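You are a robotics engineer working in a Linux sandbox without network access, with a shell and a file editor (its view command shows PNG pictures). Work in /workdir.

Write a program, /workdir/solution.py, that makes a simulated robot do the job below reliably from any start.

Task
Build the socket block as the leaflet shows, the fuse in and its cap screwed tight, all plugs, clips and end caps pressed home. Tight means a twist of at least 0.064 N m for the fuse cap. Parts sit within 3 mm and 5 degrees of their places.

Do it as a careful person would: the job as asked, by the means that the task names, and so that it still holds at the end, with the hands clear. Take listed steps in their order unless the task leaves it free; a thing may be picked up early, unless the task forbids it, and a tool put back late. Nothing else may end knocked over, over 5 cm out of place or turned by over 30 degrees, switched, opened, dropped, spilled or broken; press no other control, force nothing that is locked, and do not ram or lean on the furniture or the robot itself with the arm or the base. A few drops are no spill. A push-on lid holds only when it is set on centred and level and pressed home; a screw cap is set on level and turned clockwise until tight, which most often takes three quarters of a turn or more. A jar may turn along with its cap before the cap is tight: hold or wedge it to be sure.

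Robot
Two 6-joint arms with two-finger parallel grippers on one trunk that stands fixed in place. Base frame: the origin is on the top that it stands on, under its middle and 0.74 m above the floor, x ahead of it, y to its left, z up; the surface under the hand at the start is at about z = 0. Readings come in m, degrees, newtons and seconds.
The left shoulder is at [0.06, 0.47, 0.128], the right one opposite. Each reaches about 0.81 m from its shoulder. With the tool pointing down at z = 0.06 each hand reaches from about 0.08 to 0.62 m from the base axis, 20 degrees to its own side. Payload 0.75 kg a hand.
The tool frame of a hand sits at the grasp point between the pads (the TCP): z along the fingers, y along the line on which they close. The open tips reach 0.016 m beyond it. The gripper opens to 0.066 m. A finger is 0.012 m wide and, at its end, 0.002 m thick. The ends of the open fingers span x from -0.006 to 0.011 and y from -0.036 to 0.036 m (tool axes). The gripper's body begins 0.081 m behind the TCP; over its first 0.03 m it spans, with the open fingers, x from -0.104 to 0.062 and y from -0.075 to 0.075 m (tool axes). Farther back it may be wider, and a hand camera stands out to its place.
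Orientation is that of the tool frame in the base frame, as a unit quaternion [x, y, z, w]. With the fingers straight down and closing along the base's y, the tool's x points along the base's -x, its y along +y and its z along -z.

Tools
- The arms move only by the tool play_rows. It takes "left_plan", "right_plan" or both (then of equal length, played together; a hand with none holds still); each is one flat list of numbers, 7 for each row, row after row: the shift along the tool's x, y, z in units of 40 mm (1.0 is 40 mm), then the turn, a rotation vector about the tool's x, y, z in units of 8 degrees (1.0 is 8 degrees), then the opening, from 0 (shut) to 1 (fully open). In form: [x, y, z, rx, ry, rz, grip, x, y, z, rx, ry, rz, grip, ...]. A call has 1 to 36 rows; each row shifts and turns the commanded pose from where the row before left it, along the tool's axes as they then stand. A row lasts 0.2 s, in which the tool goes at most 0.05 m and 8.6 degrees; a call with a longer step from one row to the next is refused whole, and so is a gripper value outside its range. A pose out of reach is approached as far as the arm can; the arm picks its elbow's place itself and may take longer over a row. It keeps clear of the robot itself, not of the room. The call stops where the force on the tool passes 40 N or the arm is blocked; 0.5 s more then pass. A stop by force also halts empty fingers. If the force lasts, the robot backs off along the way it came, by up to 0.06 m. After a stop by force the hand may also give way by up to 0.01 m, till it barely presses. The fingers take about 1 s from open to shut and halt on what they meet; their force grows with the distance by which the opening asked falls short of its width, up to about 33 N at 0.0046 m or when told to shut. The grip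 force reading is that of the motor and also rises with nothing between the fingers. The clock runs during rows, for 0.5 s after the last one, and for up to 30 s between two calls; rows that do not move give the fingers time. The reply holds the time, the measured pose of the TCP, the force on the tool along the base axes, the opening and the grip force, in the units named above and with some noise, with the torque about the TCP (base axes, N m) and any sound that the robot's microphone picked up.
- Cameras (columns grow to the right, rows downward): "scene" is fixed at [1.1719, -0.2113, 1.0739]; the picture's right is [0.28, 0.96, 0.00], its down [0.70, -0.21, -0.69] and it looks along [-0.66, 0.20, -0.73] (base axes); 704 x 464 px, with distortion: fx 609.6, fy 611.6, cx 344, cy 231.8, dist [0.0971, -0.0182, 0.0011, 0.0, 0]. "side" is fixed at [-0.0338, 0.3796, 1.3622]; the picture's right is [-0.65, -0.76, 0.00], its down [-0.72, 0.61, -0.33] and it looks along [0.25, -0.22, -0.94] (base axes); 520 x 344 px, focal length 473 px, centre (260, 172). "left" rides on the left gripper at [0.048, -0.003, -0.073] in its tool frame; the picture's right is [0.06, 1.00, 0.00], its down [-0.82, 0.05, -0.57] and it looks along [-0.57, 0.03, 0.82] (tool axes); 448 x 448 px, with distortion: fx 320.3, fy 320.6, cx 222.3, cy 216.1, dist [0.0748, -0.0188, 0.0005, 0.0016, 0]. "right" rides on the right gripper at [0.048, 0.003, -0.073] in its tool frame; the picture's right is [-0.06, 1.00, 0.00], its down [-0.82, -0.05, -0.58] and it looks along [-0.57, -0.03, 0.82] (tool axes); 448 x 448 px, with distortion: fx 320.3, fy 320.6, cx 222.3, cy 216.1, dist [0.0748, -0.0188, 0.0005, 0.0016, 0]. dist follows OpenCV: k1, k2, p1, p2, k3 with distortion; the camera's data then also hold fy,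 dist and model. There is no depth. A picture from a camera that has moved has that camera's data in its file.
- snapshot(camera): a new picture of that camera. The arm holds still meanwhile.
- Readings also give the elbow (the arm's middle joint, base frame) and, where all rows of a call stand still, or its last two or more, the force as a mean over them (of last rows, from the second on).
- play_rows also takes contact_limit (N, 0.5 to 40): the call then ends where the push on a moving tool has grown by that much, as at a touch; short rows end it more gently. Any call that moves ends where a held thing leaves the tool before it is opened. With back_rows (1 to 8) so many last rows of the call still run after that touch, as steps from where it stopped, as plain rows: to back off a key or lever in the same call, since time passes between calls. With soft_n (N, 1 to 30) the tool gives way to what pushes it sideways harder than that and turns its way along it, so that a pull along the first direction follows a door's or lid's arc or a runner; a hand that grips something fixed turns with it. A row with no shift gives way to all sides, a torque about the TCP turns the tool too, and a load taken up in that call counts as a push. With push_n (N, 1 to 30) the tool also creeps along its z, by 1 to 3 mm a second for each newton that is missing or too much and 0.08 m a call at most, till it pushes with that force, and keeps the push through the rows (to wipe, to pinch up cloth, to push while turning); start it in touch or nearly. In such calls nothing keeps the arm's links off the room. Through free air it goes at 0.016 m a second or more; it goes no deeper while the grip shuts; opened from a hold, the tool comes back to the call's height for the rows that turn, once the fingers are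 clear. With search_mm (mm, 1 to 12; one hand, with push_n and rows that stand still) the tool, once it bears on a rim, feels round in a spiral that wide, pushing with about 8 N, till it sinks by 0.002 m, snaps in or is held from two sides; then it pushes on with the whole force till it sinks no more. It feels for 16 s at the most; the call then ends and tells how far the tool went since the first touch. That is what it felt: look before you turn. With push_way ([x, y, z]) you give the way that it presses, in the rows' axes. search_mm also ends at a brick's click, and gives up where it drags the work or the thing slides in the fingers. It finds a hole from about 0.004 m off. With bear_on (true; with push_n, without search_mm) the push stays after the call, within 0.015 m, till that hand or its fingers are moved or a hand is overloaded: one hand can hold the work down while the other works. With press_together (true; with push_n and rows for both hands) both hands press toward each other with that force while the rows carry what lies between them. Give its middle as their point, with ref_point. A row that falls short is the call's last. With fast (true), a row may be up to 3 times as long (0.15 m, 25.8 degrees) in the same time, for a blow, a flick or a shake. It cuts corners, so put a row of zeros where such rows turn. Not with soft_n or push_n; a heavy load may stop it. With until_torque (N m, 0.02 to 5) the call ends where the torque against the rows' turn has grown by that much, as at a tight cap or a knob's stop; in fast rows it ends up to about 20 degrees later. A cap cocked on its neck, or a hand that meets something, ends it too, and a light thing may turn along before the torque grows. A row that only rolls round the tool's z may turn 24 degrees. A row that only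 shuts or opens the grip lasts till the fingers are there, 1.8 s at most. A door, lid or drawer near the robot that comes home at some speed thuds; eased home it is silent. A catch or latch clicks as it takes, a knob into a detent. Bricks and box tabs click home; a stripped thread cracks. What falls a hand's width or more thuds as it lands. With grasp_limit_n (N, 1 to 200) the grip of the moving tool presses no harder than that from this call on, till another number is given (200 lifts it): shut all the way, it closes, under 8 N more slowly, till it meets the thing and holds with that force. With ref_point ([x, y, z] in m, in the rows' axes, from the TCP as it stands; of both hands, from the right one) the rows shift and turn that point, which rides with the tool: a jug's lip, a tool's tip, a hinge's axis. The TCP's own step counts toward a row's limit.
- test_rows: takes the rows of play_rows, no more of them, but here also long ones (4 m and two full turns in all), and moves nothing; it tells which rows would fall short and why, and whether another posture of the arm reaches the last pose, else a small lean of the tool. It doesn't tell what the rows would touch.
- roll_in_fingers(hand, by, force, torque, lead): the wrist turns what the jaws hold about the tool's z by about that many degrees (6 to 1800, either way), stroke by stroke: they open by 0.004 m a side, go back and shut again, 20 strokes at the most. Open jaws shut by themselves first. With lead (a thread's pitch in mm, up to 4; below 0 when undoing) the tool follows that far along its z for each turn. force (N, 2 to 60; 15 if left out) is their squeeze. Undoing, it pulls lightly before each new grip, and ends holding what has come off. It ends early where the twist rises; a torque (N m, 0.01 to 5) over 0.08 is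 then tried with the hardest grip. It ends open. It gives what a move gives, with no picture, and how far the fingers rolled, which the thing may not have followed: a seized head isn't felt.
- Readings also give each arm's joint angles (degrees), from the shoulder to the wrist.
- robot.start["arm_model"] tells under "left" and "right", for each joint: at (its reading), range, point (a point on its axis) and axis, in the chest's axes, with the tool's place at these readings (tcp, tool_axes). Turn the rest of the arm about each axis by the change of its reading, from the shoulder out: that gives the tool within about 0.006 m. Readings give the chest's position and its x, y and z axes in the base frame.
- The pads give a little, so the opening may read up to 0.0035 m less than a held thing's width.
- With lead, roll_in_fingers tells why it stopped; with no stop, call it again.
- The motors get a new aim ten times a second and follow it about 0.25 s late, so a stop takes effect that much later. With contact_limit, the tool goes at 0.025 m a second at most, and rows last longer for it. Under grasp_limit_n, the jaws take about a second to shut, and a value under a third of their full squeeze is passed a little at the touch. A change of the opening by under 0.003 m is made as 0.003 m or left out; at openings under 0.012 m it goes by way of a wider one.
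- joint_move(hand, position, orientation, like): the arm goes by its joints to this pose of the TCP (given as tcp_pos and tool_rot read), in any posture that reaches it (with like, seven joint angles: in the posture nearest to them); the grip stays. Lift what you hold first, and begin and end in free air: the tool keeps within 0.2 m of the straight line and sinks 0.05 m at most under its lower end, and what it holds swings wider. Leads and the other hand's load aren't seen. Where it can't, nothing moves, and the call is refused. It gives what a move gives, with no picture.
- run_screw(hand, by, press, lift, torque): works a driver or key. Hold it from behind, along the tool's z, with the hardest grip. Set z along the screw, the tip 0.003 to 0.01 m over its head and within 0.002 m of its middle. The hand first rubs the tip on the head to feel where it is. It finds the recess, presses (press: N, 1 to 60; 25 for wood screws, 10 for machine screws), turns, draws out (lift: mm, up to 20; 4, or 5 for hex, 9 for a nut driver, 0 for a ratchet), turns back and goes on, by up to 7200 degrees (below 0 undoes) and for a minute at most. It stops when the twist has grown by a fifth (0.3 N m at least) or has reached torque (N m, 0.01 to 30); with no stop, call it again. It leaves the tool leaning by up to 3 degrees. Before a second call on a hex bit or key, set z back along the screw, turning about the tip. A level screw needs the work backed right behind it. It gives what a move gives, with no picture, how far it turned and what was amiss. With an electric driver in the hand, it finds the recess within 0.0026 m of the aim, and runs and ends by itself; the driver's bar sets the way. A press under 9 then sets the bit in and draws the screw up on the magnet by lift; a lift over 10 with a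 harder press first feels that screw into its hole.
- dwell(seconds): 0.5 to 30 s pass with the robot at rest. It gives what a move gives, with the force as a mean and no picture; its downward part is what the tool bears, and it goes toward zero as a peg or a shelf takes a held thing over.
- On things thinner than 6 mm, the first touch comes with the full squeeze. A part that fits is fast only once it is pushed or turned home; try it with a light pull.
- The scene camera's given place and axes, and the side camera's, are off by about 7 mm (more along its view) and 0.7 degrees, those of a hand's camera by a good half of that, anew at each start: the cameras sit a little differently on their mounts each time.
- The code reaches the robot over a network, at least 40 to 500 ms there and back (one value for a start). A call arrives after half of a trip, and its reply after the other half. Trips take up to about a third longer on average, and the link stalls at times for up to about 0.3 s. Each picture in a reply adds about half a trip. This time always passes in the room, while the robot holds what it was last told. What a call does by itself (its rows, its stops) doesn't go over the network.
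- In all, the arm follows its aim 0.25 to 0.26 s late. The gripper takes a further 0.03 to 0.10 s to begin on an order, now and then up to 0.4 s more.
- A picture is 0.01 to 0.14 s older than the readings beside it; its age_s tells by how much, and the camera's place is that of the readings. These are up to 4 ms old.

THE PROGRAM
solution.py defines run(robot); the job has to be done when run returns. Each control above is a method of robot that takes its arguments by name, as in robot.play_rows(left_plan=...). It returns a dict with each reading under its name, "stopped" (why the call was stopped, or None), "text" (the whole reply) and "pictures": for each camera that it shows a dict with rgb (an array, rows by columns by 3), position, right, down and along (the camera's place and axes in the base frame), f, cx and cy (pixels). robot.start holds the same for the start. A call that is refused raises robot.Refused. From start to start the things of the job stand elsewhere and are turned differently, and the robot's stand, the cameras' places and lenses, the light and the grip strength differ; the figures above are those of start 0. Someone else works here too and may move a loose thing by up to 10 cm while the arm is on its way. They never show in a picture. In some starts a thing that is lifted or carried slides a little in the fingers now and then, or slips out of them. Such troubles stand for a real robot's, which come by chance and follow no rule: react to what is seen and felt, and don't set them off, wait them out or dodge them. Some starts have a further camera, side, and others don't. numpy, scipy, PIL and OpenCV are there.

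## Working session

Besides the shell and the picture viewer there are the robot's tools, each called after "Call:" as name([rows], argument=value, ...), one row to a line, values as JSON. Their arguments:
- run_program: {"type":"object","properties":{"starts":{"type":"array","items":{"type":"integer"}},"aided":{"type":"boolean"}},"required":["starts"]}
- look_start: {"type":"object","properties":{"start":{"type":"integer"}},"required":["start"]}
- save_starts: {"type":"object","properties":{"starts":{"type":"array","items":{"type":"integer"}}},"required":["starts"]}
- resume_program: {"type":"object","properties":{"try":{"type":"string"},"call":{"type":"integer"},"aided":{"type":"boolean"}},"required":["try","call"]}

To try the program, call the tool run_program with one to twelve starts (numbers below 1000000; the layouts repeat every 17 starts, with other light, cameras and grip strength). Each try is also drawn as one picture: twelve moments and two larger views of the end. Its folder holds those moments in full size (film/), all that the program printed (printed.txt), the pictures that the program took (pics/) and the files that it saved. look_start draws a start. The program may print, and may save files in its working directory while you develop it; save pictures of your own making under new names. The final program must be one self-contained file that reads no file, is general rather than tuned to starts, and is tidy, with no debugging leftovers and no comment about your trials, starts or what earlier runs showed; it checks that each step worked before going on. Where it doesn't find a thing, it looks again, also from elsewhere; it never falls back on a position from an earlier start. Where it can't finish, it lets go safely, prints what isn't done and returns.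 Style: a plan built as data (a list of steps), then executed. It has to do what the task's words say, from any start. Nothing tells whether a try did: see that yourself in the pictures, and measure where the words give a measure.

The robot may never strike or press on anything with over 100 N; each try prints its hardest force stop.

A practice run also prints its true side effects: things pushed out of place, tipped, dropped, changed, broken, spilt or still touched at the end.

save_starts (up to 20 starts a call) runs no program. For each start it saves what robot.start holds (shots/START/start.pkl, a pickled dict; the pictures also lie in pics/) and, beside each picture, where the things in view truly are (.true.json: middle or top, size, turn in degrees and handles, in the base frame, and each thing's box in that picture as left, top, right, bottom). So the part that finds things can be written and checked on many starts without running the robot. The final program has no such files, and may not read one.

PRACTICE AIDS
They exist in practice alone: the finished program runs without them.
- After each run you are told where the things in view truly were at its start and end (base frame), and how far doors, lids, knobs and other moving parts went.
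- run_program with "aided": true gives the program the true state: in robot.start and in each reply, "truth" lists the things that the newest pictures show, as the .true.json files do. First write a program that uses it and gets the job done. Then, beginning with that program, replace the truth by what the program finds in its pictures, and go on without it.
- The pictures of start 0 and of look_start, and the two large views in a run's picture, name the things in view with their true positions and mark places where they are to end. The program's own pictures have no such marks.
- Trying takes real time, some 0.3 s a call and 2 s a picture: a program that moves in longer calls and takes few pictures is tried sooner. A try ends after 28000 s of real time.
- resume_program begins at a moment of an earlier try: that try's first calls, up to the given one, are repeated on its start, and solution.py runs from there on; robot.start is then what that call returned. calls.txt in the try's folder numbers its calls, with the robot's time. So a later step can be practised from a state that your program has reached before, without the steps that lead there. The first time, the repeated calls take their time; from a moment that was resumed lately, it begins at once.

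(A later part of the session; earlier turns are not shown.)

```bash
cd /workdir; cat src/i_grasp.py src/j_hands.py
```

```text
# ---------------------------------------------------------------- grasps and regrasps

TIP, PAD_MIDDLE = 16.0, 3.0
NARROW = 2.5


def room_of(tools, widths, sweep, solids, table=True):
    """The clearance of the gripper at each of the poses."""
    out = np.empty(len(tools))
    for width in np.unique(widths):
        points, pad = gripper_skin(float(width), min(sweep, (OPEN - width) / 2))
        chosen = widths == width
        out[chosen] = (clearance(apply(tools[chosen], points), solids, 12, table) - pad).min(-1)
    return out


@functools.lru_cache(maxsize=None)
def grasps_of(kind):
    """The ways to hold a kind of part: the tool's poses in its frame, the widths, and the costs."""
    rows = []
    for k in kind.jaws:
        i, j = (k + 1) % 3, (k + 2) % 3
        middle, width = kind.span(k)
        for angle, flip in itertools.product(range(0, 360, 15), (1, -1)):
            along = np.cos(np.radians(angle)) * np.eye(3)[i] + np.sin(np.radians(angle)) * np.eye(3)[j]
            R = axes(along, flip * np.eye(3)[k])
            length, breadth = (1 / np.abs(R[:, n] / kind.half).max() for n in (2, 0))
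            square = angle % 90 == 0
            depths = {length + 3, length + 6} if k == 2 else {min(d, max(2 * length - 3.5, length + 2)) for d in (10, 17, 25)[:3 - kind.stands]}
            for depth, aside in itertools.product(depths, (0, breadth - 5.5, 5.5 - breadth) if square and breadth > 8.5 and k < 2 else (0,)):
                place = middle + (depth - length - TIP) * along + (aside - PAD_MIDDLE) * R[:, 0]
                cost = 0.1 * max(0, 17 - depth) + 0.04 * abs(aside) + 0.2 * (not square) + 0.15 * max(0, width / 2 - 25) + (k == 2)
                rows += [(turn(EZ, spin) @ pose(R, place), width, cost) for spin in (range(0, 180, 30) if kind.is_round else (0,))]
    T, width, cost = (np.array(column) for column in zip(*rows))
    keep = room_of(T, width + 1.2, 0.0, kind.shape.solids, False) > 0.3
    return T[keep], width[keep], cost[keep]


def pinched(kind, grasp):
    """The nearest grasp in which the part lies flat and in the middle between the fingers."""
    P = inv(grasp)
    if kind.is_round:
        P = P @ turn(EZ, heading(P[1, :3]))
    k = np.abs(P[1, :3]).argmax()
    normal = P[:3, k] * np.sign(P[1, k])
    R, middle = rotv(unit(np.cross(normal, EY)) * angle_between(normal, EY)) @ P[:3, :3], kind.span(k)[0]
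    return inv(pose(R, apply(P, middle) * (1, 0, 1) - R @ middle))


def width_of(kind, grasp):
    return kind.span(np.abs(grasp[:3, 1]).argmax())[1]


def posture_cost(q):
    """Grows towards the stretched arm, the straight wrist and the ends of the rolls; infinite out of reach."""
    cost = (np.maximum(35 - q[..., 2], 0) / 20) ** 2 + (np.maximum(40 - q[..., 4], 0) / 20) ** 2
    return np.nan_to_num(cost + (q[..., 3] / 110) ** 2 + (q[..., 5] / 200) ** 4, nan=np.inf)


@functools.lru_cache(maxsize=None)
def meeting_places():
    turns = Rotation.random(2500, random_state=0).as_matrix()
    return np.array([pose(R, (260 + 40 * (k % 3), 50 * (k // 3 % 3 - 1), 190 + 50 * (k // 9 % 2))) for k, R in enumerate(turns)])


def meeting(cell, holder, grasp, approach):
    """A pose in the air for a held part at which the other arm can take these poses in the part's frame."""
    places, other = cell.calibration.base @ meeting_places(), holder.partner
    own, others = holder.solve(places @ grasp), [other.solve(places @ T) for T in approach]
    cost = posture_cost(own) + posture_cost(holder.solve(places @ grasp @ shift(z=-50))) + sum(posture_cost(q) for q in others)
    solids = cell.obstacles()
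    for k in np.argsort(cost)[:25]:
        if np.isfinite(cost[k]) and all(np.abs(q[k] - others[0][k]).max() < 60 for q in others):
            tools = places[k] @ np.array([grasp, *approach])
            links = holder.solids(own[k])[-2:]
            if (room_of(tools, np.full(len(tools), OPEN), 0.0, solids) > 4.9).all() and \
                    (room_of(tools[1:], np.full(len(approach), OPEN), 0.0, links) > 4.9).all():
                return places[k]
    return None


class Planner:
    """Finds the cheapest chain of grasps that takes a part from where it is to one of the goal poses.

    A station is a pose at which a hand takes or leaves the part. A hold is an arm and a grasp. Stations and
    hand-overs start with hopeful costs and are checked for collisions only once a chain uses them.
    """
    RELAY, HANDOVER = 3.0, 4.0

    def __init__(self, cell, part, goals, lean, later=None):
        self.cell, self.part, self.later = cell, part, later
        self.T, self.width, self.cost = grasps_of(part.kind)
        self.holder = next((arm for arm in cell.arms if arm.held is part), None)
        if self.holder:
            self.T, self.cost = np.r_[self.T, [part.grasp]], np.r_[self.cost, 0]
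            self.width = np.r_[self.width, width_of(part.kind, part.grasp)]
        for failed in part.failures:
            self.cost = self.cost + 1.5 * (np.linalg.norm(self.T[:, :3, 1:3] - failed[:3, 1:3], axis=(1, 2)) < 0.2)
        self.solids = cell.obstacles(but=[part])
        relays = self.relays()
        self.stations = np.array([*goals, *relays] + ([] if self.holder else [part.T]))
        self.goals, self.rests = slice(len(goals)), slice(len(goals), len(goals) + len(relays))
        self.costs = np.array([self.hope(T, lean if k < len(goals) else 60) for k, T in enumerate(self.stations)])
        self.checked = np.zeros(len(self.stations), bool)
        facing = self.T[:, :3, 2] @ self.T[:, :3, 2].T
        self.passes = np.where(facing < 0.3, self.HANDOVER + 0.8 * facing ** 2 + self.cost[:, None] + self.cost, np.inf)
        self.passes = np.array([self.passes, self.passes], np.float32)
        self.compared = np.zeros(len(self.T), bool)

    def relays(self):
        """Poses on the table between the arms in which the part lies still."""
        kind, base = self.part.kind, self.cell.calibration.base
        ups = [EZ] if kind.stands else [EZ, -EZ] if kind.is_round else [EX, -EX, EY, -EY, -EZ]
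        found = []
        for up, (x, level), aside in itertools.product(ups, ((-74, BOARD_TOP), (-155, 0)), (0, -45, 45)):
            height = np.abs(up) @ kind.half
            if height < 1.9 * np.sort(kind.half * (1 - np.abs(up)))[1]:
                poses = np.array([pose(rot(EZ, yaw) @ axes(up, (1, 1, 1) if kind.is_round else np.roll(up, 1)).T,
                                       (x, base[1, 3] + aside, level + height)) for yaw in range(0, 1 if kind.is_round else 360, 30)])
                room = clearance(apply(poses, kind.skin), self.solids[1:], table=False).min(-1)
                if not (aside and any(norm(T[:3, 3] - (x, base[1, 3], level + height)) < 1 for T in found)):
                    found += list(poses[room > 4])
        return found

    def hope(self, T, lean):
        """The cost of each hold at a station if nothing is in the way; lean is the tool's tilt that costs 2."""
        tools = T @ self.T
        tilt = np.degrees(np.arccos(np.clip(-tools[:, 2, 2], -1, 1)))
        hull = np.concatenate([solid.points for solid in make_gripper(20.0)])
        open_ = np.flatnonzero((tilt < 62) & (apply(tools, hull)[..., 2].min(1) > 0.5))
        costs = np.full((2, len(tools)), np.inf, np.float32)
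        tools = tools[open_]
        for arm in self.cell.arms:
            q = arm.solve(np.array([tools, shift(z=self.part.kind.tip + 25) @ tools, tools @ shift(z=-35)]))
            jump = np.where(np.abs(q - q[0]).max((0, 2)) < 45, 0, np.inf)
            costs[arm.index, open_] = posture_cost(q).max(0) + jump + self.cost[open_] + 2 * (tilt[open_] / lean) ** 2
        return costs

    def check(self, k):
        open_ = np.flatnonzero(np.isfinite(self.costs[k]).any(0))
        room = room_of(self.stations[k] @ self.T[open_], self.width[open_], NARROW, self.solids)
        if self.later is not None and k < self.goals.stop:
            room = np.minimum(room, room_of(self.later @ self.T[open_], self.width[open_], NARROW, self.solids) - 3.5)
        self.costs[k][:, open_] += np.where(room > 0.3, 0.8 * np.maximum(3 - room, 0), np.inf)
        self.checked[k] = True

    def compare(self, g):
        """Checks which grasps leave room for the fingers of this one."""
        open_ = np.flatnonzero(np.isfinite(self.passes[:, g]).any(0) & ~self.compared)
        if len(open_):
            hand = make_gripper(self.width[g], min(NARROW + 1, (OPEN - self.width[g]) / 2))
            room = room_of(inv(self.T[g]) @ self.T[open_], self.width[open_], NARROW + 1, hand, False)
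            extra = np.where(room > 1.2, 0.6 * np.maximum(4 - room, 0), np.inf)
            self.passes[:, g, open_] += extra
            self.passes[:, open_, g] += extra
        self.compared[g] = True

    def chain(self):
        """The cheapest chain at the costs known so far: its cost, and its moves as (what, arm, grasp, station or grasp)."""
        levels, rests = [self.costs[self.goals].min(0)], self.costs[self.rests]
        for _ in range(3):
            onward = (rests + levels[-1]).min((1, 2), initial=np.inf)
            by_table = (rests + onward[:, None, None]).min(0, initial=np.inf) + self.RELAY
            levels.append(np.minimum.reduce([levels[-1], by_table, (self.passes + levels[-1][::-1, None, :]).min(2)]))
        if self.holder:
            a, g = self.holder.index, len(self.T) - 1
            total, moves = levels[-1][a, g], []
        else:
            a, g = np.unravel_index((self.costs[-1] + levels[-1]).argmin(), levels[-1].shape)
            total, moves = self.costs[-1, a, g] + levels[-1][a, g], [("pick", a, g, len(self.stations) - 1)]
        for n in (2, 1, 0):
            if np.isfinite(total) and levels[n + 1][a, g] < levels[n][a, g]:
                passing = self.passes[a, g] + levels[n][1 - a]
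                if passing.min() <= levels[n + 1][a, g]:
                    moves.append(("pass", a, g, passing.argmin()))
                    a, g = 1 - a, passing.argmin()
                else:
                    r = self.rests.start + (rests[:, a, g] + (rests + levels[n]).min((1, 2))).argmin()
                    moves.append(("put", a, g, r))
                    a, g = np.unravel_index((self.costs[r] + levels[n]).argmin(), levels[n].shape)
                    moves.append(("pick", a, g, r))
        return total, moves + [("fit", a, g, self.costs[self.goals, a, g].argmin())]

    def direct(self):
        """The cost, the arm and the grasp of the best single hold from where the part rests to the first goal."""
        for k in (0, len(self.stations) - 1):
            self.check(k)
        costs = self.costs[0] + self.costs[-1]
        a, g = np.unravel_index(costs.argmin(), costs.shape)
        return costs[a, g], self.cell.arms[a], self.T[g]

    def plan(self):
        """The cost and the moves, each as (what, arm, the grasp taken or kept, the part's pose); no moves if none works."""
        if not self.holder:
            self.check(len(self.stations) - 1)
        for _ in range(600):
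            total, moves = self.chain()
            if not np.isfinite(total):
                break
            stations = {k for what, _, _, k in moves if what != "pass" and not self.checked[k]}
            pairs = [(g, k) for what, _, g, k in moves if what == "pass" and not (self.compared[g] or self.compared[k])]
            for k in stations:
                self.check(k)
            for g, k in pairs:
                self.compare(g if moves[0][2] == g else k)
            if stations or pairs:
                continue
            out = []
            for what, a, g, k in moves:
                arm = self.cell.arms[a]
                place = meeting(self.cell, arm, self.T[g], [self.T[k], self.T[k] @ shift(z=-60)]) if what == "pass" else self.stations[k]
                if place is None:
                    self.passes[a, g, k] = np.inf
                    break
                out.append((what, arm, self.T[k if what == "pass" else g], place))
            else:
                return total, out
        return np.inf, []


# ---------------------------------------------------------------- handling parts

SNUG = spread(0.8, 0.8, 0.5, 0.7, 0.7, 1.2)
HELD, SLID = spread(1.2, 0.6, 1.0, 0.4, 1.2, 0.4), spread(4, 0.6, 4, 0.5, 8, 0.5)
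# Where a fit of a grasp starts: its spread, its penalty, and its shifts and its pitch in the tool's frame.
GRIP_GUESSES = [(HELD, 0, x, 0, 0) for x in (0, 2, -2)] + [(SLID, 4, *start) for start in (
    (0, 0, 0), (4, 0, 0), (-4, 0, 0), (0, 5, 0), (0, -4, 0), (0, 0, 12), (0, 0, -12))]


class Hands(Cell):
    """Finds, takes, passes and leaves parts."""

    def watcher(self, point):
        return self.arms[int(point[1] < self.calibration.base[1, 3])]

    def circle(self, point, distance, asides):
        """Yields a growing list of pictures of a place, taken from these sides."""
        arm = self.watcher(point)
        self.park(arm.partner)
        bearing = heading(apply(self.calibration.base, arm.chain.shoulder) - point)
        views = []
        for aside in asides:
            try:
                views.append(self.see(arm, point, distance, bearing + aside))
            except Trouble:
                continue
            yield views

    def evidence(self, part, views):
        """What the pictures say of a part, and what may hide it."""
        known = self.bodies([part])
        return [Evidence(view, part.kind.colour, known) for view in views], [*known, (BOARD, np.eye(4)), (RAIL, self.rail)]

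    def confirm(self, part):
        """Looks closely at where a loose part should be; returns whether it is there."""
        found = None
        for views in self.circle(part.T[:3, 3], 190, (-50, 50, 150, -130)):
            if len(views) > 1:
                evidences, blockers = self.evidence(part, views)
                found = identify(part.kind, part.T, evidences, blockers)
                if found.quality < 1.9:
                    other = search(part.kind, views, self.bodies([part]))
                    found = other if other and other.quality > found.quality + 0.1 else found
                log("confirm", part.name, gap(found.T, part.T), found)
                if part.sure and not part.kind.agree(found.T, part.T) and found.lead < 10:
                    found = refined(part.kind, min((found.T @ pose(R) for R in part.kind.lookalikes), key=lambda T: norm(gap(T, part.T)[3:])), evidences, blockers)
                    found.lead = 10
                if found.quality < 1.2 or found.quality > 1.9 and (found.lead > 10 or part.sure):
                    break
        shots("confirm", views, [(part.kind.shape, found.T)])
        if found is None or found.quality < 1.45:
            return False
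        part.sure = found.lead > 10 or part.sure and part.kind.agree(found.T, part.T)
        part.T = found.T
        return True

    def observe(self, part):
        """Brings the pose of a loose part up to date, and searches for it if it is gone."""
        if part.T is not None and self.confirm(part):
            return
        part.T, part.sure = None, False
        if part.last is not None:
            *_, views = self.circle(part.last * (1, 1, 0), 330, (-70, 70, 180))
            found = search(part.kind, views, self.bodies())
            log("wide look", part.name, found)
            part.T = found.T if found and found.quality > 1.3 else None
            if part.T is not None and self.confirm(part):
                return
        self.find_loose()
        if part.T is None or not self.confirm(part):
            raise Trouble(f"the {part.name} is nowhere to be seen")

    def find_loose(self):
        loose = [part for part in self.parts if not part.placed]
        for part in loose:
            part.T, part.sure = None, False
        self.find_all(loose, self.survey())

    def check_hold(self, arm):
        """Raises if the part has left the fingers."""
        part = arm.held
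        if arm.width < 0.5 * width_of(part.kind, part.grasp) and arm.width < 2 * part.kind.half.min() - 3.5:
            part.last, part.sure, arm.held = arm.load[:3, 3], False, None
            raise Trouble(f"the {part.name} slipped out of the {arm.hand} hand")

    def carry(self, arm, T):
        """Takes the part in the hand to a pose through free air."""
        self.travel(arm, arm.solve(T @ arm.held.grasp))
        self.check_hold(arm)

    def inspect(self, arm, views, turns=(np.eye(3),)):
        """Fits the grasp to pictures, the first from the hand's own camera; turns are other ways the part may lie."""
        part = arm.held
        self.check_hold(arm)
        tool, before = views[0].pose @ inv(arm.mount), part.grasp
        pad, into_world = apply(tool, (PAD_MIDDLE, 0, 8)), np.kron(np.eye(2), tool[:3, :3])
        blockers, rated = self.bodies([part]), []
        for R, (cov, penalty, x, z, pitch) in itertools.product(turns, GRIP_GUESSES):
            P = tool @ inv(before) @ pose(R)
            start = tool @ moved(inv(tool) @ P, np.array([x, 0, z, 0, pitch, 0]))
            node = Node(start, carried(into_world @ cov @ into_world.T, pad, P[:3, 3]), P)
            fit([(view, Node(view.pose), part.kind.shape, node) for view in views], (10, 7, 4, 2) if penalty else (6, 4, 3, 2), blockers)
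            error = gap(node.T, P)
            merit = node.support - 0.4 * node.expected - 0.5 * error @ node.info @ error - penalty
            if part.kind.mark is not None:
                merit += 60 * sum(mark_contrast(part.kind, node.T, view, blockers) for view in views)
            rated.append((merit, node))
        merit, best = max(rated, key=lambda pair: pair[0])
        if len(turns) > 1:
            part.sure = all(m < merit - 6 or part.kind.agree(node.T, best.T) for m, node in rated)
        change = gap(best.T, tool @ inv(before))
        if len(views) > 1 or max(norm(change[:3]), norm(change[3:])) > 3:
            part.grasp = inv(best.T) @ (arm.tool if len(views) > 1 else tool)
        log("inspect", len(views), part.name, gap(inv(tool) @ best.T, inv(before)), f"share {best.share:.2f} of {best.expected:.0f}", [round(float(m - merit)) for m, _ in rated], f"width {arm.width:.1f}", *[v.node for v in views])
        shots("inspect", views, [(part.kind.shape, best.T)])
        return best.share

    def watch(self, arm):
        """Pictures of the part in this hand from its own camera and, from the side, from the other."""
        other, shape, P = arm.partner, arm.held.kind.shape, arm.load
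        own = unit(P[:3, 3] - (arm.tool @ arm.mount)[:3, 3])
        blockers, rated = [(shape, P), (Hand(arm.width), arm.tool), *self.bodies([arm.held])], []
        for distance in (190, 260):
            for q in self.sights(other, P[:3, 3] - 10 * EZ, distance, (10, 22, 34))[0]:
                eye = (other.place(q) @ other.mount)[:3, 3]
                points, weight, _ = shape.facing(apply(inv(P), eye))
                shown = weight @ ~hidden(apply(P, points), eye, blockers) / weight.sum()
                rated.append((0.5 * posture_cost(q) + 3 * (own @ unit(P[:3, 3] - eye)) ** 2 - 4 * shown + distance / 100, q))
        side = self.develop(self.locate(self.look_from(other, [q for _, q in sorted(rated, key=lambda pair: pair[0])])))
        return [self.glance(arm), side]

    def glance(self, arm):
        return self.develop(self.locate(arm.snap()))

    def sweep_for(self, arm, part, T, width):
        """How far beyond the part's sides the fingers had best open at this pose of the tool."""
        solids = self.obstacles(arm, [part])
        for sweep in (7.0, 5.5, 4.0, 3.2):
            if room_of(T[None], np.array([width]), sweep, solids, False)[0] > 0.45 * sweep:
                return min(sweep, (OPEN - width) / 2)
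        return NARROW

    def close_on(self, arm, part, P, grasp, sweep):
        """Slips the open fingers over a part at pose P and shuts them; returns the grasp."""
        T, width = P @ grasp, width_of(part.kind, grasp)
        body = apply(inv(grasp), part.kind.skin)
        mouth = T @ shift(z=min(body[np.abs(body[:, 0] - PAD_MIDDLE) < 12, 2].min() - TIP - 3, -6))
        arm.follow(arm.line(mouth, 20))
        if arm.settle(mouth, min(0.3 * sweep, 1.0), slack=1 + 2 * np.abs(T[:3, 2])):
            arm.follow(arm.line(T, 8))
            arm.settle(T, 1.0, 3)
        error = gap(T, arm.tool)
        log("at grasp", part.name, error, "sweep", sweep, f"width {arm.width:.1f}")
        if norm(error[:3]) < 3.5:
            arm.grip(0, grasp_limit_n=12 if part.name == "fuse" else 200)
            log("closed", f"{arm.width:.1f} of {width:.1f}", gap(T, arm.tool))
            if -3.5 < arm.width - width < 4.5:
                return pinched(part.kind, inv(P) @ arm.tool)
            arm.grip(width + 2 * sweep)
        part.failures.append(grasp)
        self.withdraw(arm)
        raise Trouble(f"the {arm.hand} hand did not get the {part.name}")

    def withdraw(self, arm, distance=45):
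        arm.follow(arm.line(arm.tool @ shift(z=-distance), 12))

    def take(self, arm, part, grasp):
        """Shuts the fingers on a resting part."""
        self.park(arm.partner)
        T, width = part.T @ grasp, width_of(part.kind, grasp)
        sweep = self.sweep_for(arm, part, T, width)
        arm.opening = max(width + 2 * sweep, 12.5)
        self.travel(arm, next(q for q in (arm.solve(T @ shift(z=-back)) for back in (55, 45, 35, 0)) if not np.isnan(q).any()), 2)
        view = self.glance(arm)
        found = Sighting(part.kind, part.T, *self.evidence(part, [view]), cov=SNUG)
        log("before grasp", part.name, gap(found.T, part.T), found, view.node)
        shots("before", [view], [(part.kind.shape, found.T)])
        if found.quality < 1.0 and found.node.expected > 12:
            raise Trouble(f"the {part.name} is no longer where it was")
        part.grasp = self.close_on(arm, part, found.T, grasp, sweep)
        part.last, part.T, arm.held = part.T[:3, 3], None, part

    def pick(self, arm, part, grasp):
        self.take(arm, part, grasp)
        for rise in (max(25, 75 - apply(arm.load, part.kind.skin)[:, 2].min()), part.kind.tip + 22):
            if not np.isnan(arm.solve(shift(z=rise) @ arm.tool)).any():
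                break
        arm.follow(arm.line(shift(z=rise) @ arm.tool, 10), 1)
        self.inspect(arm, [self.glance(arm)])

    def release(self, arm):
        """Opens the fingers and draws them off the part."""
        part = arm.held
        part.T = arm.load
        arm.grip(arm.width + 1 + 2 * self.sweep_for(arm, part, arm.tool, width_of(part.kind, part.grasp)))
        arm.held = None
        self.withdraw(arm)

    def lower(self, arm, T, height=12):
        """Sets the part in the hand down at a pose."""
        self.carry(arm, shift(z=height + 18) @ T)
        self.inspect(arm, [self.glance(arm)])
        T = T @ arm.held.grasp
        arm.follow(arm.line(shift(z=2.5) @ T, 12))
        arm.settle(shift(z=2.5) @ T, 0.6, slack=(1, 1, 2.5))
        for force in (0, 2, 4):
            if force == 0 or gap(arm.tool, T)[2] > 0.5:
                arm.follow(arm.line(shift(z=-0.5) @ T), force=-force * EZ)
        log("lowered", arm.held.name, gap(arm.tool, T))

    def put(self, arm, T):
        part = arm.held
        self.park(arm.partner)
        self.lower(arm, T)
        self.release(arm)
        flat = resting(part.kind, part.T)
        part.T = part.T if flat is None else flat

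    def meet(self, holder, place, T):
        """Brings the held part to a place in the air, and the other tool to the pose T in the part's frame."""
        other = holder.partner
        self.park(other)
        self.carry(holder, place)
        self.inspect(holder, [self.glance(holder)])
        self.travel(other, other.solve(holder.load @ T), 2)
        return self.glance(other)

    def hand_over(self, giver, grasp, place):
        taker, part = giver.partner, giver.held
        width = width_of(part.kind, grasp)
        taker.opening = min(width + 2 * (NARROW + 2), OPEN)
        view = self.meet(giver, place, grasp @ shift(z=-60))
        expected = giver.load
        tries = [Node(shift(*offset) @ expected, spread(2, 2, 2, 1.2, 1.2, 1.2), expected) for offset in (np.zeros(3), *3 * view.pose[:3, :2].T, *-3 * view.pose[:3, :2].T)]
        for node in tries:
            fit([(view, Node(view.pose), part.kind.shape, node)], (6, 4, 3, 2))
        seen = max(tries, key=lambda n: n.support - 0.4 * n.expected - norm(gap(n.T, expected)[:3]))
        log("hand over", part.name, gap(seen.T, expected), f"share {seen.share:.2f} of {seen.expected:.0f}", view.node, [round(float(n.share), 2) for n in tries])
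        shots("pass", [view], [(part.kind.shape, seen.T)])
        correction = inv(expected) @ seen.T if seen.share > 0.45 else np.eye(4)
        self.close_on(taker, part, expected @ correction, grasp, NARROW + 2)
        grasp = pinched(part.kind, inv(giver.load @ correction) @ taker.tool)
        giver.grip(giver.width + 1 + 2 * (NARROW + 1))
        part.grasp, giver.held, taker.held = grasp, None, part
        self.withdraw(giver, 55)
        self.park(giver)
        self.inspect(taker, [self.glance(taker)])

    def fetch(self, part, goals, lean, later=None):
        """Gets the part into a hand in which it can go to one of the goals; returns that arm and that goal."""
        for _ in range(9):
            holder = next((arm for arm in self.arms if arm.held is part), None)
            if holder is None:
                self.observe(part)
            cost, moves = Planner(self, part, goals, lean, later).plan()
            log("plan", part.name, f"{cost:.1f}", [(what, arm.hand, round(angle_between((T @ G)[:3, 2], -EZ))) for what, arm, G, T in moves])
            if not moves:
                raise Trouble(f"no way to take the {part.name} to its place")
            what, arm, grasp, T = moves[0]
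            if what == "fit":
                self.park(arm.partner)
                return arm, T
            if what == "pick":
                self.pick(arm, part, grasp)
            elif what == "put":
                self.put(arm, T)
            else:
                self.hand_over(arm, grasp, T)
        raise Trouble(f"the {part.name} does not come to lie right in a hand")
```

```bash
cd /workdir; cat src/k_job.py; cat tmp/dev.py tmp/x_b.py tmp/build.py
```

```text
# ---------------------------------------------------------------- the job

class Step(collections.namedtuple("Step", "action part carrier place aside clear", defaults=(0.0, 12.0))):
    """One step: place is the part's final pose in its carrier's frame; it comes from clear above, and from aside along the rail."""

    @property
    def key(self):
        return self.part, self.place[1, 3]


def seat(x, y, z, yaw):
    return shift(x, y, z) @ turn(EZ, yaw)


MODULES = ("switch module", "white outlet", "grey outlet", "red outlet", "charger module", "data module")
PLAN = [
    Step("press", "end cap", "rail", seat(0, 160.3, 33.9, 90), 2.5, 14),
    *(Step("slide", name, "rail", seat(0, 125.6 - 49.8 * k, 38, -90)) for k, name in enumerate(MODULES)),
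    Step("press", "end cap", "rail", seat(0, -160.3, 33.9, 90), -2.5, 14),
    Step("drop", "fuse", "switch module", seat(10.2, 0, 21.5, 0)),
    Step("screw", "fuse cap", "switch module", seat(10.2, 0, 30, 0)),
    Step("press", "clip", "rail", seat(47, 75, 27.9, 90)),
    Step("press", "clip", "rail", seat(47, -75, 27.9, 90)),
    Step("press", "outlet tester", "white outlet", seat(0, 0, 41, 90)),
    Step("press", "plug timer", "grey outlet", seat(0, 0, 37.1, 90)),
    Step("press", "phone charger", "red outlet", seat(0, 0, 38.8, 90)),
    Step("press", "purple stick", "charger module", seat(-12, 0, 40, 90)),
    Step("press", "pink stick", "charger module", seat(12, 0, 36.8, 90)),
    Step("press", "teal stick", "data module", seat(-12, 0, 38.6, 90)),
    Step("press", "white stick", "data module", seat(12, 0, 42.7, 90)),
]
TRACK, MOUTH = seat(0, 0, 38, -90), -175.1
TIGHT = 0.0
SEATED = spread(1.0, 2.0, 0.3, 0.3, 0.3, 1.2)
MISSES = np.stack(np.meshgrid(np.arange(-4, 4.1, 0.2), np.arange(-4, 4.1, 0.2), indexing="ij"), -1)


def alike(kind, T):
    """The poses that are the same as T to this kind of part."""
    return [T @ turn(EZ, spin) @ pose(S) for S in kind.same for spin in (range(0, 360, 30) if kind.is_round else (0,))]


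class Job(Hands):
    """The steps of the leaflet."""

    def __init__(self, robot):
        super().__init__(robot)
        self.chosen = {}

    def named(self, name):
        return next((part for part in self.parts if part.name == name), None)

    def home(self, step):
        return (self.rail if step.carrier == "rail" else self.named(step.carrier).T) @ step.place

    def choose(self, step):
        """The part for a step: of the loose ones of its kind, the one that is easiest to bring."""
        if step.key not in self.chosen:
            parts = [part for part in self.parts if part.name == step.part and not part.placed]
            goals = alike(parts[0].kind, self.home(step))
            costs = [1e3 if part.T is None or len(parts) == 1 else Planner(self, part, goals, 25).plan()[0] for part in parts]
            self.chosen[step.key] = parts[int(np.argmin(costs))]
        return self.chosen[step.key]

    def refit(self, part, views, cov=SEATED):
        """Fits a part that sits in the block to pictures; returns whether they show it."""
        found = Sighting(part.kind, part.T, *self.evidence(part, views), (8, 5, 3, 2), cov)
        log("measure", part.name, gap(found.T, part.T), found, "at", (inv(self.rail) @ found.T)[:3, 3], f"{heading(found.T[:3, 0]):.1f}", "rail", gap(self.rail, np.eye(4))[[0, 1, 5]])
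        shots("measure", views, [(part.kind.shape, found.T)])
        if found.quality > 1.2:
            part.T = found.T
        return found.quality > 1.2

    def measure(self, part, cov=SEATED):
        *_, views = self.circle(part.T[:3, 3], 190, (-50, 50))
        return self.refit(part, views, cov)

    def aim(self, step, lean):
        """Brings a part over its home and measures it there with both cameras; returns the arm and the part's goal."""
        part = self.choose(step)
        if step.carrier != "rail" and not any(arm.held for arm in self.arms):
            self.measure(self.named(step.carrier))
        for _ in range(3):
            arm, goal = self.fetch(part, alike(part.kind, self.home(step)), lean)
            self.carry(arm, shift(z=part.kind.tip + step.clear) @ goal)
            turns = [R for R in part.kind.lookalikes if abs(width_of(part.kind, R.T @ part.grasp[:3, :3]) - width_of(part.kind, part.grasp)) < 1.5]
            views = self.watch(arm)
            self.inspect(arm, views, [np.eye(3)] if part.sure else turns)
            if step.carrier != "rail":
                self.refit(self.named(step.carrier), views)
            goal = min(alike(part.kind, self.home(step)), key=lambda T: norm(gap(T, arm.load)[3:]))
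            if norm(gap(goal, arm.load)[3:]) < 25 and not np.isnan(arm.solve(goal @ part.grasp)).any():
                return arm, goal
        raise Trouble(f"the {part.name} does not come to lie right in a hand")

    def enter(self, arm, T, forces, aside=0.0):
        """Feels for the opening over the tool's pose T; the part comes down to it from aside."""
        chance, depth = np.exp(-0.5 * (MISSES ** 2).sum(-1) / 0.8 ** 2), arm.held.kind.tip
        arm.follow(arm.line(shift(0, aside, gap(arm.tool, T)[2]) @ T, 10))
        arm.follow(arm.line(shift(0, aside, depth + 3) @ T, 10))
        for _ in range(12):
            best = np.unravel_index(cv2.GaussianBlur(chance, (0, 0), 3).argmax(), chance.shape)
            rim = shift(*MISSES[best], depth) @ T
            if not arm.settle(shift(z=1.8) @ rim, 0.4, 6, (1, 1, 3)):
                return False
            log("  hover", MISSES[best], gap(arm.tool, shift(z=depth) @ T))
            for force in forces:
                arm.follow([arm.solve(shift(z=min(gap(arm.tool, rim)[2], 0.5) - 1.5) @ rim)], force=-force * EZ)
                error = gap(arm.tool, shift(z=depth) @ T)
                log("  feel", force, error, arm.reply[arm.hand + "_ft_force"], arm.sounds)
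                if error[2] < -max(2.8, 0.3 * depth) or "snap" in arm.sounds:
                    return True
                if force >= 7 and error[2] > -1.5:
                    break
            self.check_hold(arm)
            chance *= 1 - 0.85 * np.exp(-0.5 * ((MISSES - error[:2]) ** 2).sum(-1) / 0.6 ** 2)
            arm.follow(arm.line(shift(z=2.5 - error[2]) @ arm.tool), force=np.zeros(3))
        return False

    def push(self, arm, forces):
        """Presses down harder and harder until something snaps home, then eases off."""
        for force in forces:
            if "snap" in arm.sounds or arm.follow([arm.solve(shift(z=-1.5) @ arm.tool)], 1, -force * EZ):
                break
            log("  push", force, arm.tool[:3, 3], arm.reply[arm.hand + "_ft_force"], arm.sounds)
        arm.relax()
        return "snap" in arm.sounds

    def press(self, step):
        arm, goal = self.aim(step, 25)
        part, arm.sounds = arm.held, ""
        if not self.enter(arm, goal @ part.grasp, (0, 2, 4, 7, 10, 13), step.aside):
            raise Trouble(f"the {part.name} finds no way into its place")
        snapped = self.push(arm, (9, 12, 15, 18, 21, 24, 26))
        log("pressed", part.name, snapped, gap(arm.load, goal))
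        self.inspect(arm, [self.glance(arm), self.glance(arm.partner)])
        log("seen", gap(arm.load, goal))
        if not snapped and gap(arm.load, goal)[2] > 1.5:
            raise Trouble(f"the {part.name} does not go home")
        self.release(arm)
        part.placed = True
        self.measure(part, spread(2, 2, 2, 3, 3, 3))
        log("RESULT", part.name, snapped, gap(part.T, goal))

    def drop(self, step):
        arm, goal = self.aim(step, 25)
        part = arm.held
        T = goal @ part.grasp
        if not self.enter(arm, T, (0, 1, 2, 3)):
            raise Trouble(f"the {part.name} finds no way into its holder")
        for force in (1, 2, 3, 4):
            if gap(arm.tool, T)[2] > 2:
                arm.follow(arm.line(T, 4), force=-force * EZ)
            log("  sink", force, gap(arm.tool, T))
        self.release(arm)
        part.placed, part.T = True, shift(z=-6) @ goal
        self.measure(part, spread(0.5, 0.5, 5, 1, 1, 1))
        log("RESULT", part.name, gap(part.T, goal))

    def screw(self, step):
        arm, goal = self.aim(step, 4)
        part = arm.held
        T = goal @ part.grasp
        arm.follow(arm.line(shift(z=part.kind.tip + 3) @ T, 5))
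        arm.settle(shift(z=part.kind.tip + 2) @ T, 0.4, 8, (1, 1, 3))
        for force in (0, 2, 4, 6):
            arm.follow(arm.line(T, 3), force=-force * EZ)
            log("  set on", force, gap(arm.tool, T), arm.sounds)
        self.inspect(arm, [self.glance(arm), self.glance(arm.partner)])
        log("seen", gap(arm.load, goal))
        for _ in range(3):
            arm.take(self.robot.roll_in_fingers(hand=arm.hand, by=720, force=15, torque=0.09, lead=1.5))
            log("rolled", gap(arm.tool, T), arm.reply["text"][-700:])
            if arm.reply["stopped"]:
                break
        arm.lose_aim()
        arm.opening = arm.width
        part.T, part.placed, arm.held = arm.load, True, None
        self.withdraw(arm)
        self.measure(part, spread(1, 1, 3, 2, 2, 2))
        log("RESULT", part.name, gap(part.T, goal))

    def along(self, arm):
        """Where the module in the hand is, across the rail and along it."""
        return (inv(self.rail) @ arm.load)[:2, 3]

    def on_rail(self, arm, x, y, z=-0.5):
        return self.rail @ shift(x, y, z) @ TRACK @ arm.held.grasp

    def advance(self, arm, x, y, force):
        """Slides the module in the hand over the floor of the rail; returns by how much it lags."""
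        way = np.sign(y - self.along(arm)[1])
        if arm.follow(arm.line(self.on_rail(arm, x, y), 7), 1, way * force * EY - 1.5 * EZ):
            raise Trouble(f"the {arm.held.name} is jammed")
        self.check_hold(arm)
        log("  slide to", round(y, 1), round(x, 1), force, gap(arm.tool, self.on_rail(arm, x, y, 0)), arm.reply[arm.hand + "_ft_force"])
        return way * (y - self.along(arm)[1])

    def regrasp(self, arm):
        """Lets the module lie down flat on the pad, and takes it anew."""
        part = arm.held
        arm.relax()
        arm.grip(arm.width + 6)
        level = self.rail @ shift(*self.along(arm)) @ turn(EZ, heading((inv(self.rail) @ arm.load)[:3, 1])) @ TRACK
        found = Sighting(part.kind, level, *self.evidence(part, [self.glance(arm)]), (8, 5, 3, 2), spread(2, 2, 0.1, 0.1, 0.1, 2))
        arm.grip(0)
        before, part.grasp = part.grasp, pinched(part.kind, inv(found.T) @ arm.tool)
        log("regrasp", found, gap(inv(part.grasp), inv(before)), f"width {arm.width:.1f}", "rail", gap(self.rail, np.eye(4))[[0, 1, 5]])
        self.check_hold(arm)

    def thread(self, arm):
        """Feels for the way under the rail's lips."""
        offsets = MISSES[:, 0, 0]
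        chance = np.exp(-0.5 * (offsets / 0.8) ** 2)
        for _ in range(12):
            x = offsets[np.convolve(chance, np.hanning(9), "same").argmax()]
            arm.follow(arm.line(self.on_rail(arm, x, MOUTH - 3.5, 2)))
            arm.settle(self.on_rail(arm, x, MOUTH - 3.5, 1.5), 0.35, 6, (1, 3, 3))
            for force in (0.5, 2, 3):
                if gap(arm.tool, self.on_rail(arm, x, MOUTH, 0))[2] > 0.3:
                    arm.follow(arm.line(self.on_rail(arm, x, MOUTH - 3, -1)), force=-force * EZ)
            tried = self.along(arm)[0]
            log("  on pad", round(x, 1), gap(arm.tool, self.on_rail(arm, 0, MOUTH, 0)))
            if self.advance(arm, x, MOUTH + 6, 0.5) < 4.5 and self.advance(arm, x, MOUTH + 11, 1) < 5:
                return True
            chance *= 1 - 0.85 * np.exp(-0.5 * ((offsets - tried) / 0.45) ** 2)
            self.advance(arm, self.along(arm)[0], MOUTH - 4, 0.5)
        return False

    def shove(self, arm, end):
        """Slides the module in the hand along the rail, as far towards the end as the arm goes with ease, and lets it go."""
        stops = np.linspace(self.along(arm)[1], end, 60)
        tools = np.array([self.on_rail(arm, 0, y) for y in stops])
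        bends = np.nan_to_num(arm.solve(np.array([tools, tools @ shift(z=-30)]))[..., 2]).min(0)
        end = end if bends.min() > min(24, bends[0] - 2) else stops[np.cumsum(bends < min(34, bends[0] - 1)) == 0][-1]
        force = 1.0
        while force < 4.5 and abs(end - self.along(arm)[1]) > 0.5:
            here = self.along(arm)[1]
            lag = self.advance(arm, 0, np.clip(end, here - 25, here + 25), force)
            force += 0.7 * (lag > 3.5 or abs(end - here) < 3.5)
        arm.relax()
        self.release(arm)

    def slide(self, step):
        part = self.choose(step)
        if not part.placed:
            arm, entry = self.fetch(part, [self.rail @ shift(y=MOUTH - 9) @ TRACK], 25, self.home(step))
            self.lower(arm, entry)
            self.regrasp(arm)
            if not self.thread(arm):
                raise Trouble(f"the {part.name} does not go under the rail's lips")
            part.placed = True
            self.shove(arm, step.place[1, 3] + TIGHT)
        for _ in range(4):
            if self.measure(part) and abs(gap(self.home(step), part.T)[1]) < 1.2 + 2 * TIGHT:
                log("RESULT", part.name, gap(part.T, self.home(step)))
                return
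            cost, arm, grasp = Planner(self, part, [self.home(step)], 25, self.home(step)).direct()
            log("direct", cost, arm.hand)
            if not np.isfinite(cost):
                raise Trouble(f"no hand can slide the {part.name} on")
            self.take(arm, part, grasp)
            self.shove(arm, step.place[1, 3] + TIGHT)
        raise Trouble(f"the {part.name} does not slide home")

    def recover(self):
        """Lifts the hands clear after a step went wrong; what is in its place is let go first."""
        for arm in sorted(self.arms, key=lambda a: -a.tool[2, 3]):
            if arm.held is not None and arm.held.placed:
                self.release(arm)
            elif not arm.parked and arm.tool[2, 3] < 130:
                arm.follow(arm.line(shift(z=30) @ arm.tool, 6), force=np.zeros(3))

    def perform(self, step):
        for _ in range(4):
            try:
                getattr(self, step.action)(step)
                return True
            except Trouble as trouble:
                log("TROUBLE", trouble)
                self.recover()
        return False
# ---- development helpers (not part of the final program)
import pickle,time,os,sys,io
np.set_printoptions(precision=2,suppress=True,linewidth=170)
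LOG=open('log.txt','w'); CALLS=[0]; TRACE=[]
def log(*a): print(f'[{CALLS[0]}]',*a,file=LOG,flush=True)
class Spy:
    def __init__(s,r): s.r=r; s.start=r.start; s.Refused=r.Refused
    def __getattr__(s,n):
        f=getattr(s.r,n)
        def g(**k):
            CALLS[0]+=1; out=f(**k); s.last=out
            return out
        return g
_take=Arm.take
def take(self,reply):
    _take(self,reply)
    TRACE.append(dict(call=CALLS[0],hand=self.hand,q=self.q,t=reply['time'],F=reply[self.hand+'_ft_force'],M=reply[self.hand+'_moment'],w=self.width,g=reply[self.hand+'_gripper_force'],stopped=reply.get('stopped')))
Arm.take=take
_send=Arm.send
def send(self,commands,**k):
    out=_send(self,commands,**k); TRACE[-1]['cmd']=self.chain.inverse(self.command); return out
Arm.send=send
class P(pickle.Pickler):
    def persistent_id(s,o):
        if isinstance(o,Spy): return 'robot'
        if isinstance(o,Kind): return [k for k,v in KINDS.items() if v is o][0]
    def reducer_override(s,o):
        if isinstance(o,type) and globals().get(o.__name__) is o and o.__module__==Arm.__module__: return eval,('__import__("builtins").GL["%s"]'%o.__name__,)
        return NotImplemented
import builtins; builtins.GL=globals()
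def save(obj,name):
    with open(name+'.pkl','wb') as f: P(f).dump((CALLS[0],obj))
    log('saved',name)
def load(path,robot):
    u=pickle.Unpickler(open(path,'rb')); u.persistent_load=lambda i: robot if i=='robot' else KINDS[i]
    CALLS[0],obj=u.load(); return obj
NAMES=['red outlet','charger module','data module','outlet tester','switch module','white outlet','grey outlet','plug timer','end cap','end cap','phone charger','teal stick','pink stick','purple stick','white stick','clip','clip','fuse cap']

N=[0]
def note(**k): TRACE[-1].update(k)
def shots(name,views,bodies=()):
    for view in views:
        im=cv2.resize(np.uint8(255*(np.clip(view.image,0,255)/255)**0.7)[:,:,::-1],None,fx=1.5,fy=1.5)
        for sh,T in bodies:
            for p in Trace(view,view.pose,sh,T).pixels: cv2.circle(im,tuple(int(x) for x in np.round(((p+0.5)*1.5-0.5)*4)),4,(0,255,0),-1,cv2.LINE_AA,2)
        cv2.imwrite(f'v{CALLS[0]:04d}_{N[0]%10}_{name}.jpg',im); N[0]+=1
Sighting.__repr__=lambda s:f'<fill {s.fill:.2f} edges {s.edges:.2f}/{s.node.expected:.0f} q {s.quality:.2f} lead {getattr(s,"lead",0):.0f}>'
Node.__repr__=lambda s:f'<cam {s.share:.2f}/{s.expected:.0f} {"ok" if getattr(s,"trusted",0) else "UNTRUSTED"} {getattr(s,"surprise",0):.1f}>'
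def guarded(f):
    def run(robot):
        import traceback
        try: f(Spy(robot))
        except BaseException: log(traceback.format_exc()); raise
        finally: pickle.dump(TRACE,open('trace.pkl','wb')); log('end; robot time',TRACE[-1]['t'] if TRACE else 0,'cpu',round(time.process_time()))
    return run
FIRST,LAST=0,99
@guarded
def run(robot):
    global TIGHT
    job=Job(robot); job.parts=[Part(n) for n in NAMES]
    TIGHT=4.0 if job.calibration.base[1,3]<-60 else 0.0
    log('TIGHT',TIGHT,job.calibration.base[:3,3])
    job.find_loose()
    f=Part('fuse'); f.T=shift(60,-375,28); job.parts.append(f)
    for p in job.parts: log('found',p.name,None if p.T is None else p.T[:3,3])
    save(job,'s_')
    for k,step in enumerate(PLAN[:LAST]):
        log('=== step',k,step.part,'t',TRACE[-1]['t'],time.strftime('%H:%M:%S'))
        try: ok=job.perform(step)
        except Exception:
            import traceback; log(traceback.format_exc()); ok=False
        save(job,f's{k}')
        if not ok:
            log('FAILED',step.part)
            if step.action=='slide': break
            try:
                job.recover()
                for a in job.arms:
                    if a.held:
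                        part=a.held; job.travel(a,job.rest(a)); a.follow(a.line(shift(z=70-a.tool[2,3])@a.tool)); a.grip(66); a.held=None; part.T=None; part.placed=True; a.follow(a.line(shift(z=100)@a.tool))
            except Exception:
                import traceback; log(traceback.format_exc()); break
    for a in job.arms: job.park(a)
import sys,glob
s=''.join(open(f).read() for f in sorted(glob.glob('/workdir/src/*.py')))
for n in sys.argv[1:]: s+='\n\n'+open('/workdir/tmp/'+n).read()
open('/workdir/solution.py','w').write(s); compile(s,'solution.py','exec')
```

```bash
cd /workdir; cat tmp/s.sh; for r in 0 10; do echo == $r; grep -n -A32 "step 9 fuse cap" runs/021_start$r/log.txt | cut -c1-900 | grep -v -E "confirm|plan|before grasp|at grasp"; done; for r in 0 3 6 7 10 13; do tail -1 runs/021_start$r/log.txt; done
```

```text
#!/bin/bash
# s.sh RUN : key lines ; s.sh RUN a b : all lines between calls a and b
f=/workdir/runs/$1/log.txt
if [ -z "$2" ]; then grep -aE "TROUBLE|FAILED|RESULT|STOPPED|Error|end;" $f | sed -E 's/ +/ /g; s/\[ /[/g' | cut -c1-${W:-130}
else awk -v a=$2 -v b=$3 '{n=substr($1,2)+0; if ($1 ~ /^\[[0-9]+\]$/) on=(n>=a && n<=b); if (on) print}' $f | grep -av "^\[[0-9]*\] saved" | sed -E 's/ +/ /g; s/\[ /[/g; s/\[(-?[0-9]+, )+-?[0-9]+\] //' | cut -c1-${W:-170}; fi
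== 0
416:[861] === step 9 fuse cap t 1409.8 19:00:48
417-[866] measure switch module [ 0.13 -0.05  0.05 -0.01 -0.03 -0.02] <fill 0.38 edges 0.78/214 q 1.94 lead 0> at [ -0.36 125.81  38.56] -89.3 rail [-0.27  0.62 -0.12]
424-[880] closed 19.3 of 20.9 [ 0.72 -0.54  3.78  0.04  0.05  0.25]
425-[882] inspect 1 fuse cap [ 1.03 -0.04  0.44  0.09 -0.54 -0.  ] share 0.97 of 48 [-6, 0, -31, -6, -32, -28, -6, -18, -5, -16] width 19.3 <cam 0.95/17 UNTRUSTED 0.2>
427-[884] inspect 1 fuse cap [ 0.96 -0.09  0.84  0.16 -0.24 -0.  ] share 0.97 of 50 [-9, 0, -30, -5, -21, -31, -3, -5, -10, -14] width 19.3 <cam 0.00/0 UNTRUSTED 0.0>
428-[886] hand over fuse cap [-0.75 -0.07 -0.38 -0.09  0.24 -0.34] share 0.89 of 55 <cam 0.82/232 ok 1.6> [0.88, 0.89, 0.57, 0.52, 0.61]
430-[890] closed 19.7 of 20.9 [-0.28  0.37  0.08  0.17  0.26  0.48]
431-[894] inspect 1 fuse cap [-0.67  0.03 -0.74  0.04 -0.   -0.  ] share 0.94 of 72 [0, -36, 0, -3, -45, -36, -27, -4, -4, -27] width 19.7 <cam 0.85/209 ok 0.6>
433-[896] inspect 1 fuse cap [-0.63  0.08 -0.75  0.05 -0.15 -0.  ] share 0.94 of 72 [0, -35, 0, -3, -43, -28, -30, -3, -16, -32] width 19.7 <cam 0.62/195 ok 0.7>
434-[901] lowered fuse cap [-0.53  0.32 -0.26 -0.04  0.11 -0.23]
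439-[916] closed 19.7 of 20.9 [-0.79  0.19  0.53  0.29 -0.06  0.24]
440-[918] inspect 1 fuse cap [ 0.32 -0.08  0.34 -0.15 -0.21 -0.  ] share 0.93 of 78 [0, 0, -36, -4, -41, -40, -32, -33, -21, -4] width 19.7 <cam 0.50/251 ok 0.5>
442-[920] inspect 1 fuse cap [ 0.47 -0.14  0.49 -0.06 -0.22 -0.  ] share 0.94 of 78 [0, 0, -41, -4, -33, -48, -29, -40, -22, -4] width 19.7 <cam 0.00/0 UNTRUSTED 0.0>
443-[922] hand over fuse cap [-0.71  0.32 -0.75 -0.09 -0.12  0.08] share 0.79 of 39 <cam 0.87/124 ok 1.6> [0.79, 0.44, 0.71, 0.68, 0.71]
445-[926] closed 19.7 of 20.9 [ 0.16  0.65 -0.29  0.19 -0.22 -0.17]
446-[930] inspect 1 fuse cap [-2.09  0.03 -1.29 -0.05 -0.36 -0.  ] share 0.94 of 41 [-15, -19, 0, -17, -15, -1, -14, -1, -12, -19] width 19.7 <cam 0.91/231 ok 1.1>
448-[934] inspect 2 fuse cap [-1.77  0.04 -1.72 -0.06 -0.37 -0.  ] share 0.77 of 63 [-11, -12, 0, -13, -17, -1, -14, -1, -3, -16] width 19.7 <cam 0.77/290 ok 1.3> <cam 0.93/167 ok 1.0>
== 10
309:[677] === step 9 fuse cap t 1282.7 18:59:15
310-[681] measure switch module [ 0.08  0.02  0.03 -0.05 -0.05  0.14] <fill 0.56 edges 0.78/244 q 2.13 lead 0> at [  0.39 126.41  38.44] -89.9 rail [-0.14  0.66 -0.  ]
316-[693] closed 19.8 of 20.9 [ 0.14  0.7   2.24  0.21  0.07 -0.04]
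317-[695] inspect 1 fuse cap [ 0.11 -0.09  1.15  0.07  1.6  -0.  ] share 0.99 of 47 [0, -1, -24, -2, -16, -37, -2, -17, -4, -2] width 19.8 <cam 0.85/43 ok 0.4>
319-[697] inspect 1 fuse cap [ 0.37 -0.11  0.69 -0.1   0.03 -0.  ] share 0.92 of 47 [0, 0, -28, -4, -13, -27, -4, -16, -4, -4] width 19.8 <cam 0.58/185 ok 1.4>
320-[702] lowered fuse cap [ 0.32  0.65  0.9   0.03 -0.02  0.11]
325-[716] closed 19.5 of 20.9 [ 0.42 -0.04 -0.52 -0.16 -0.16  0.42]
326-[718] inspect 1 fuse cap [ 0.12  0.01  0.04 -0.02 -0.54 -0.  ] share 0.94 of 44 [0, 0, -23, -4, -34, -22, -4, -15, -3, -4] width 19.5 <cam 0.49/238 ok 0.9>
328-[722] inspect 2 fuse cap [-0.07  0.11  0.42  0.06  2.23 -0.  ] share 0.89 of 57 [0, 0, -21, -2, -34, -24, -2, -5, -7, -4] width 19.5 <cam 0.72/280 ok 1.2> <cam 0.87/196 ok 0.6>
329-[722] measure switch module [ 0.5   0.11  0.26  0.1   0.12 -0.04] <fill 0.18 edges 0.71/209 q 1.59 lead 0> at [  0.28 126.6   38.69] -89.9 rail [ 0.04  0.58 -0.2 ]
330-[725]   set on 0 [ 0.34 -0.74  1.31  0.03 -0.13 -0.03] snappopsnapsnap
331-[726]   set on 2 [ 0.4  -0.71  1.17 -0.19 -0.01 -0.04] snappopsnapsnap
332-[727]   set on 4 [ 0.3  -0.66  1.11 -0.19 -0.24 -0.16] snappopsnapsnap
333-[728]   set on 6 [ 0.3  -0.66  1.11 -0.19 -0.24 -0.16] snappopsnapsnap
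334-[730] inspect 2 fuse cap [-0.27 -0.11  0.02  0.02  1.79 -0.  ] share 0.81 of 59 [0, -25, -19, -2, -35, -21, -9, -18, -5, -9] width 19.5 <cam 0.71/287 ok 1.4> <cam 0.87/177 ok 0.4>
335-[730] seen [ 0.34 -0.65  1.11 -0.18  1.6  -0.14]
336-[731] rolled [ -4.5    2.72   1.89  -4.62  -1.   159.96] ce: [-1.5, 0.0, 0.3]
337-left_moment: [-0.38, -0.11, 0.03]
338-left_width: 0.0198
339-left_gripper_force: 13.1
340-left_joint angles: [50.2, 14.0, 0.0, 99.8, 2.5, 66.9, -147.0]
341-left_elbow: [0.143, 0.3699, 0.4049]
[2622] end; robot time 3397.5 cpu 163
[520] end; robot time 898.8 cpu 90
[606] end; robot time 977.0 cpu 80
[1123] end; robot time 2207.8 cpu 194
[2420] end; robot time 3184.2 cpu 155
[241] end; robot time 471.1 cpu 67
```

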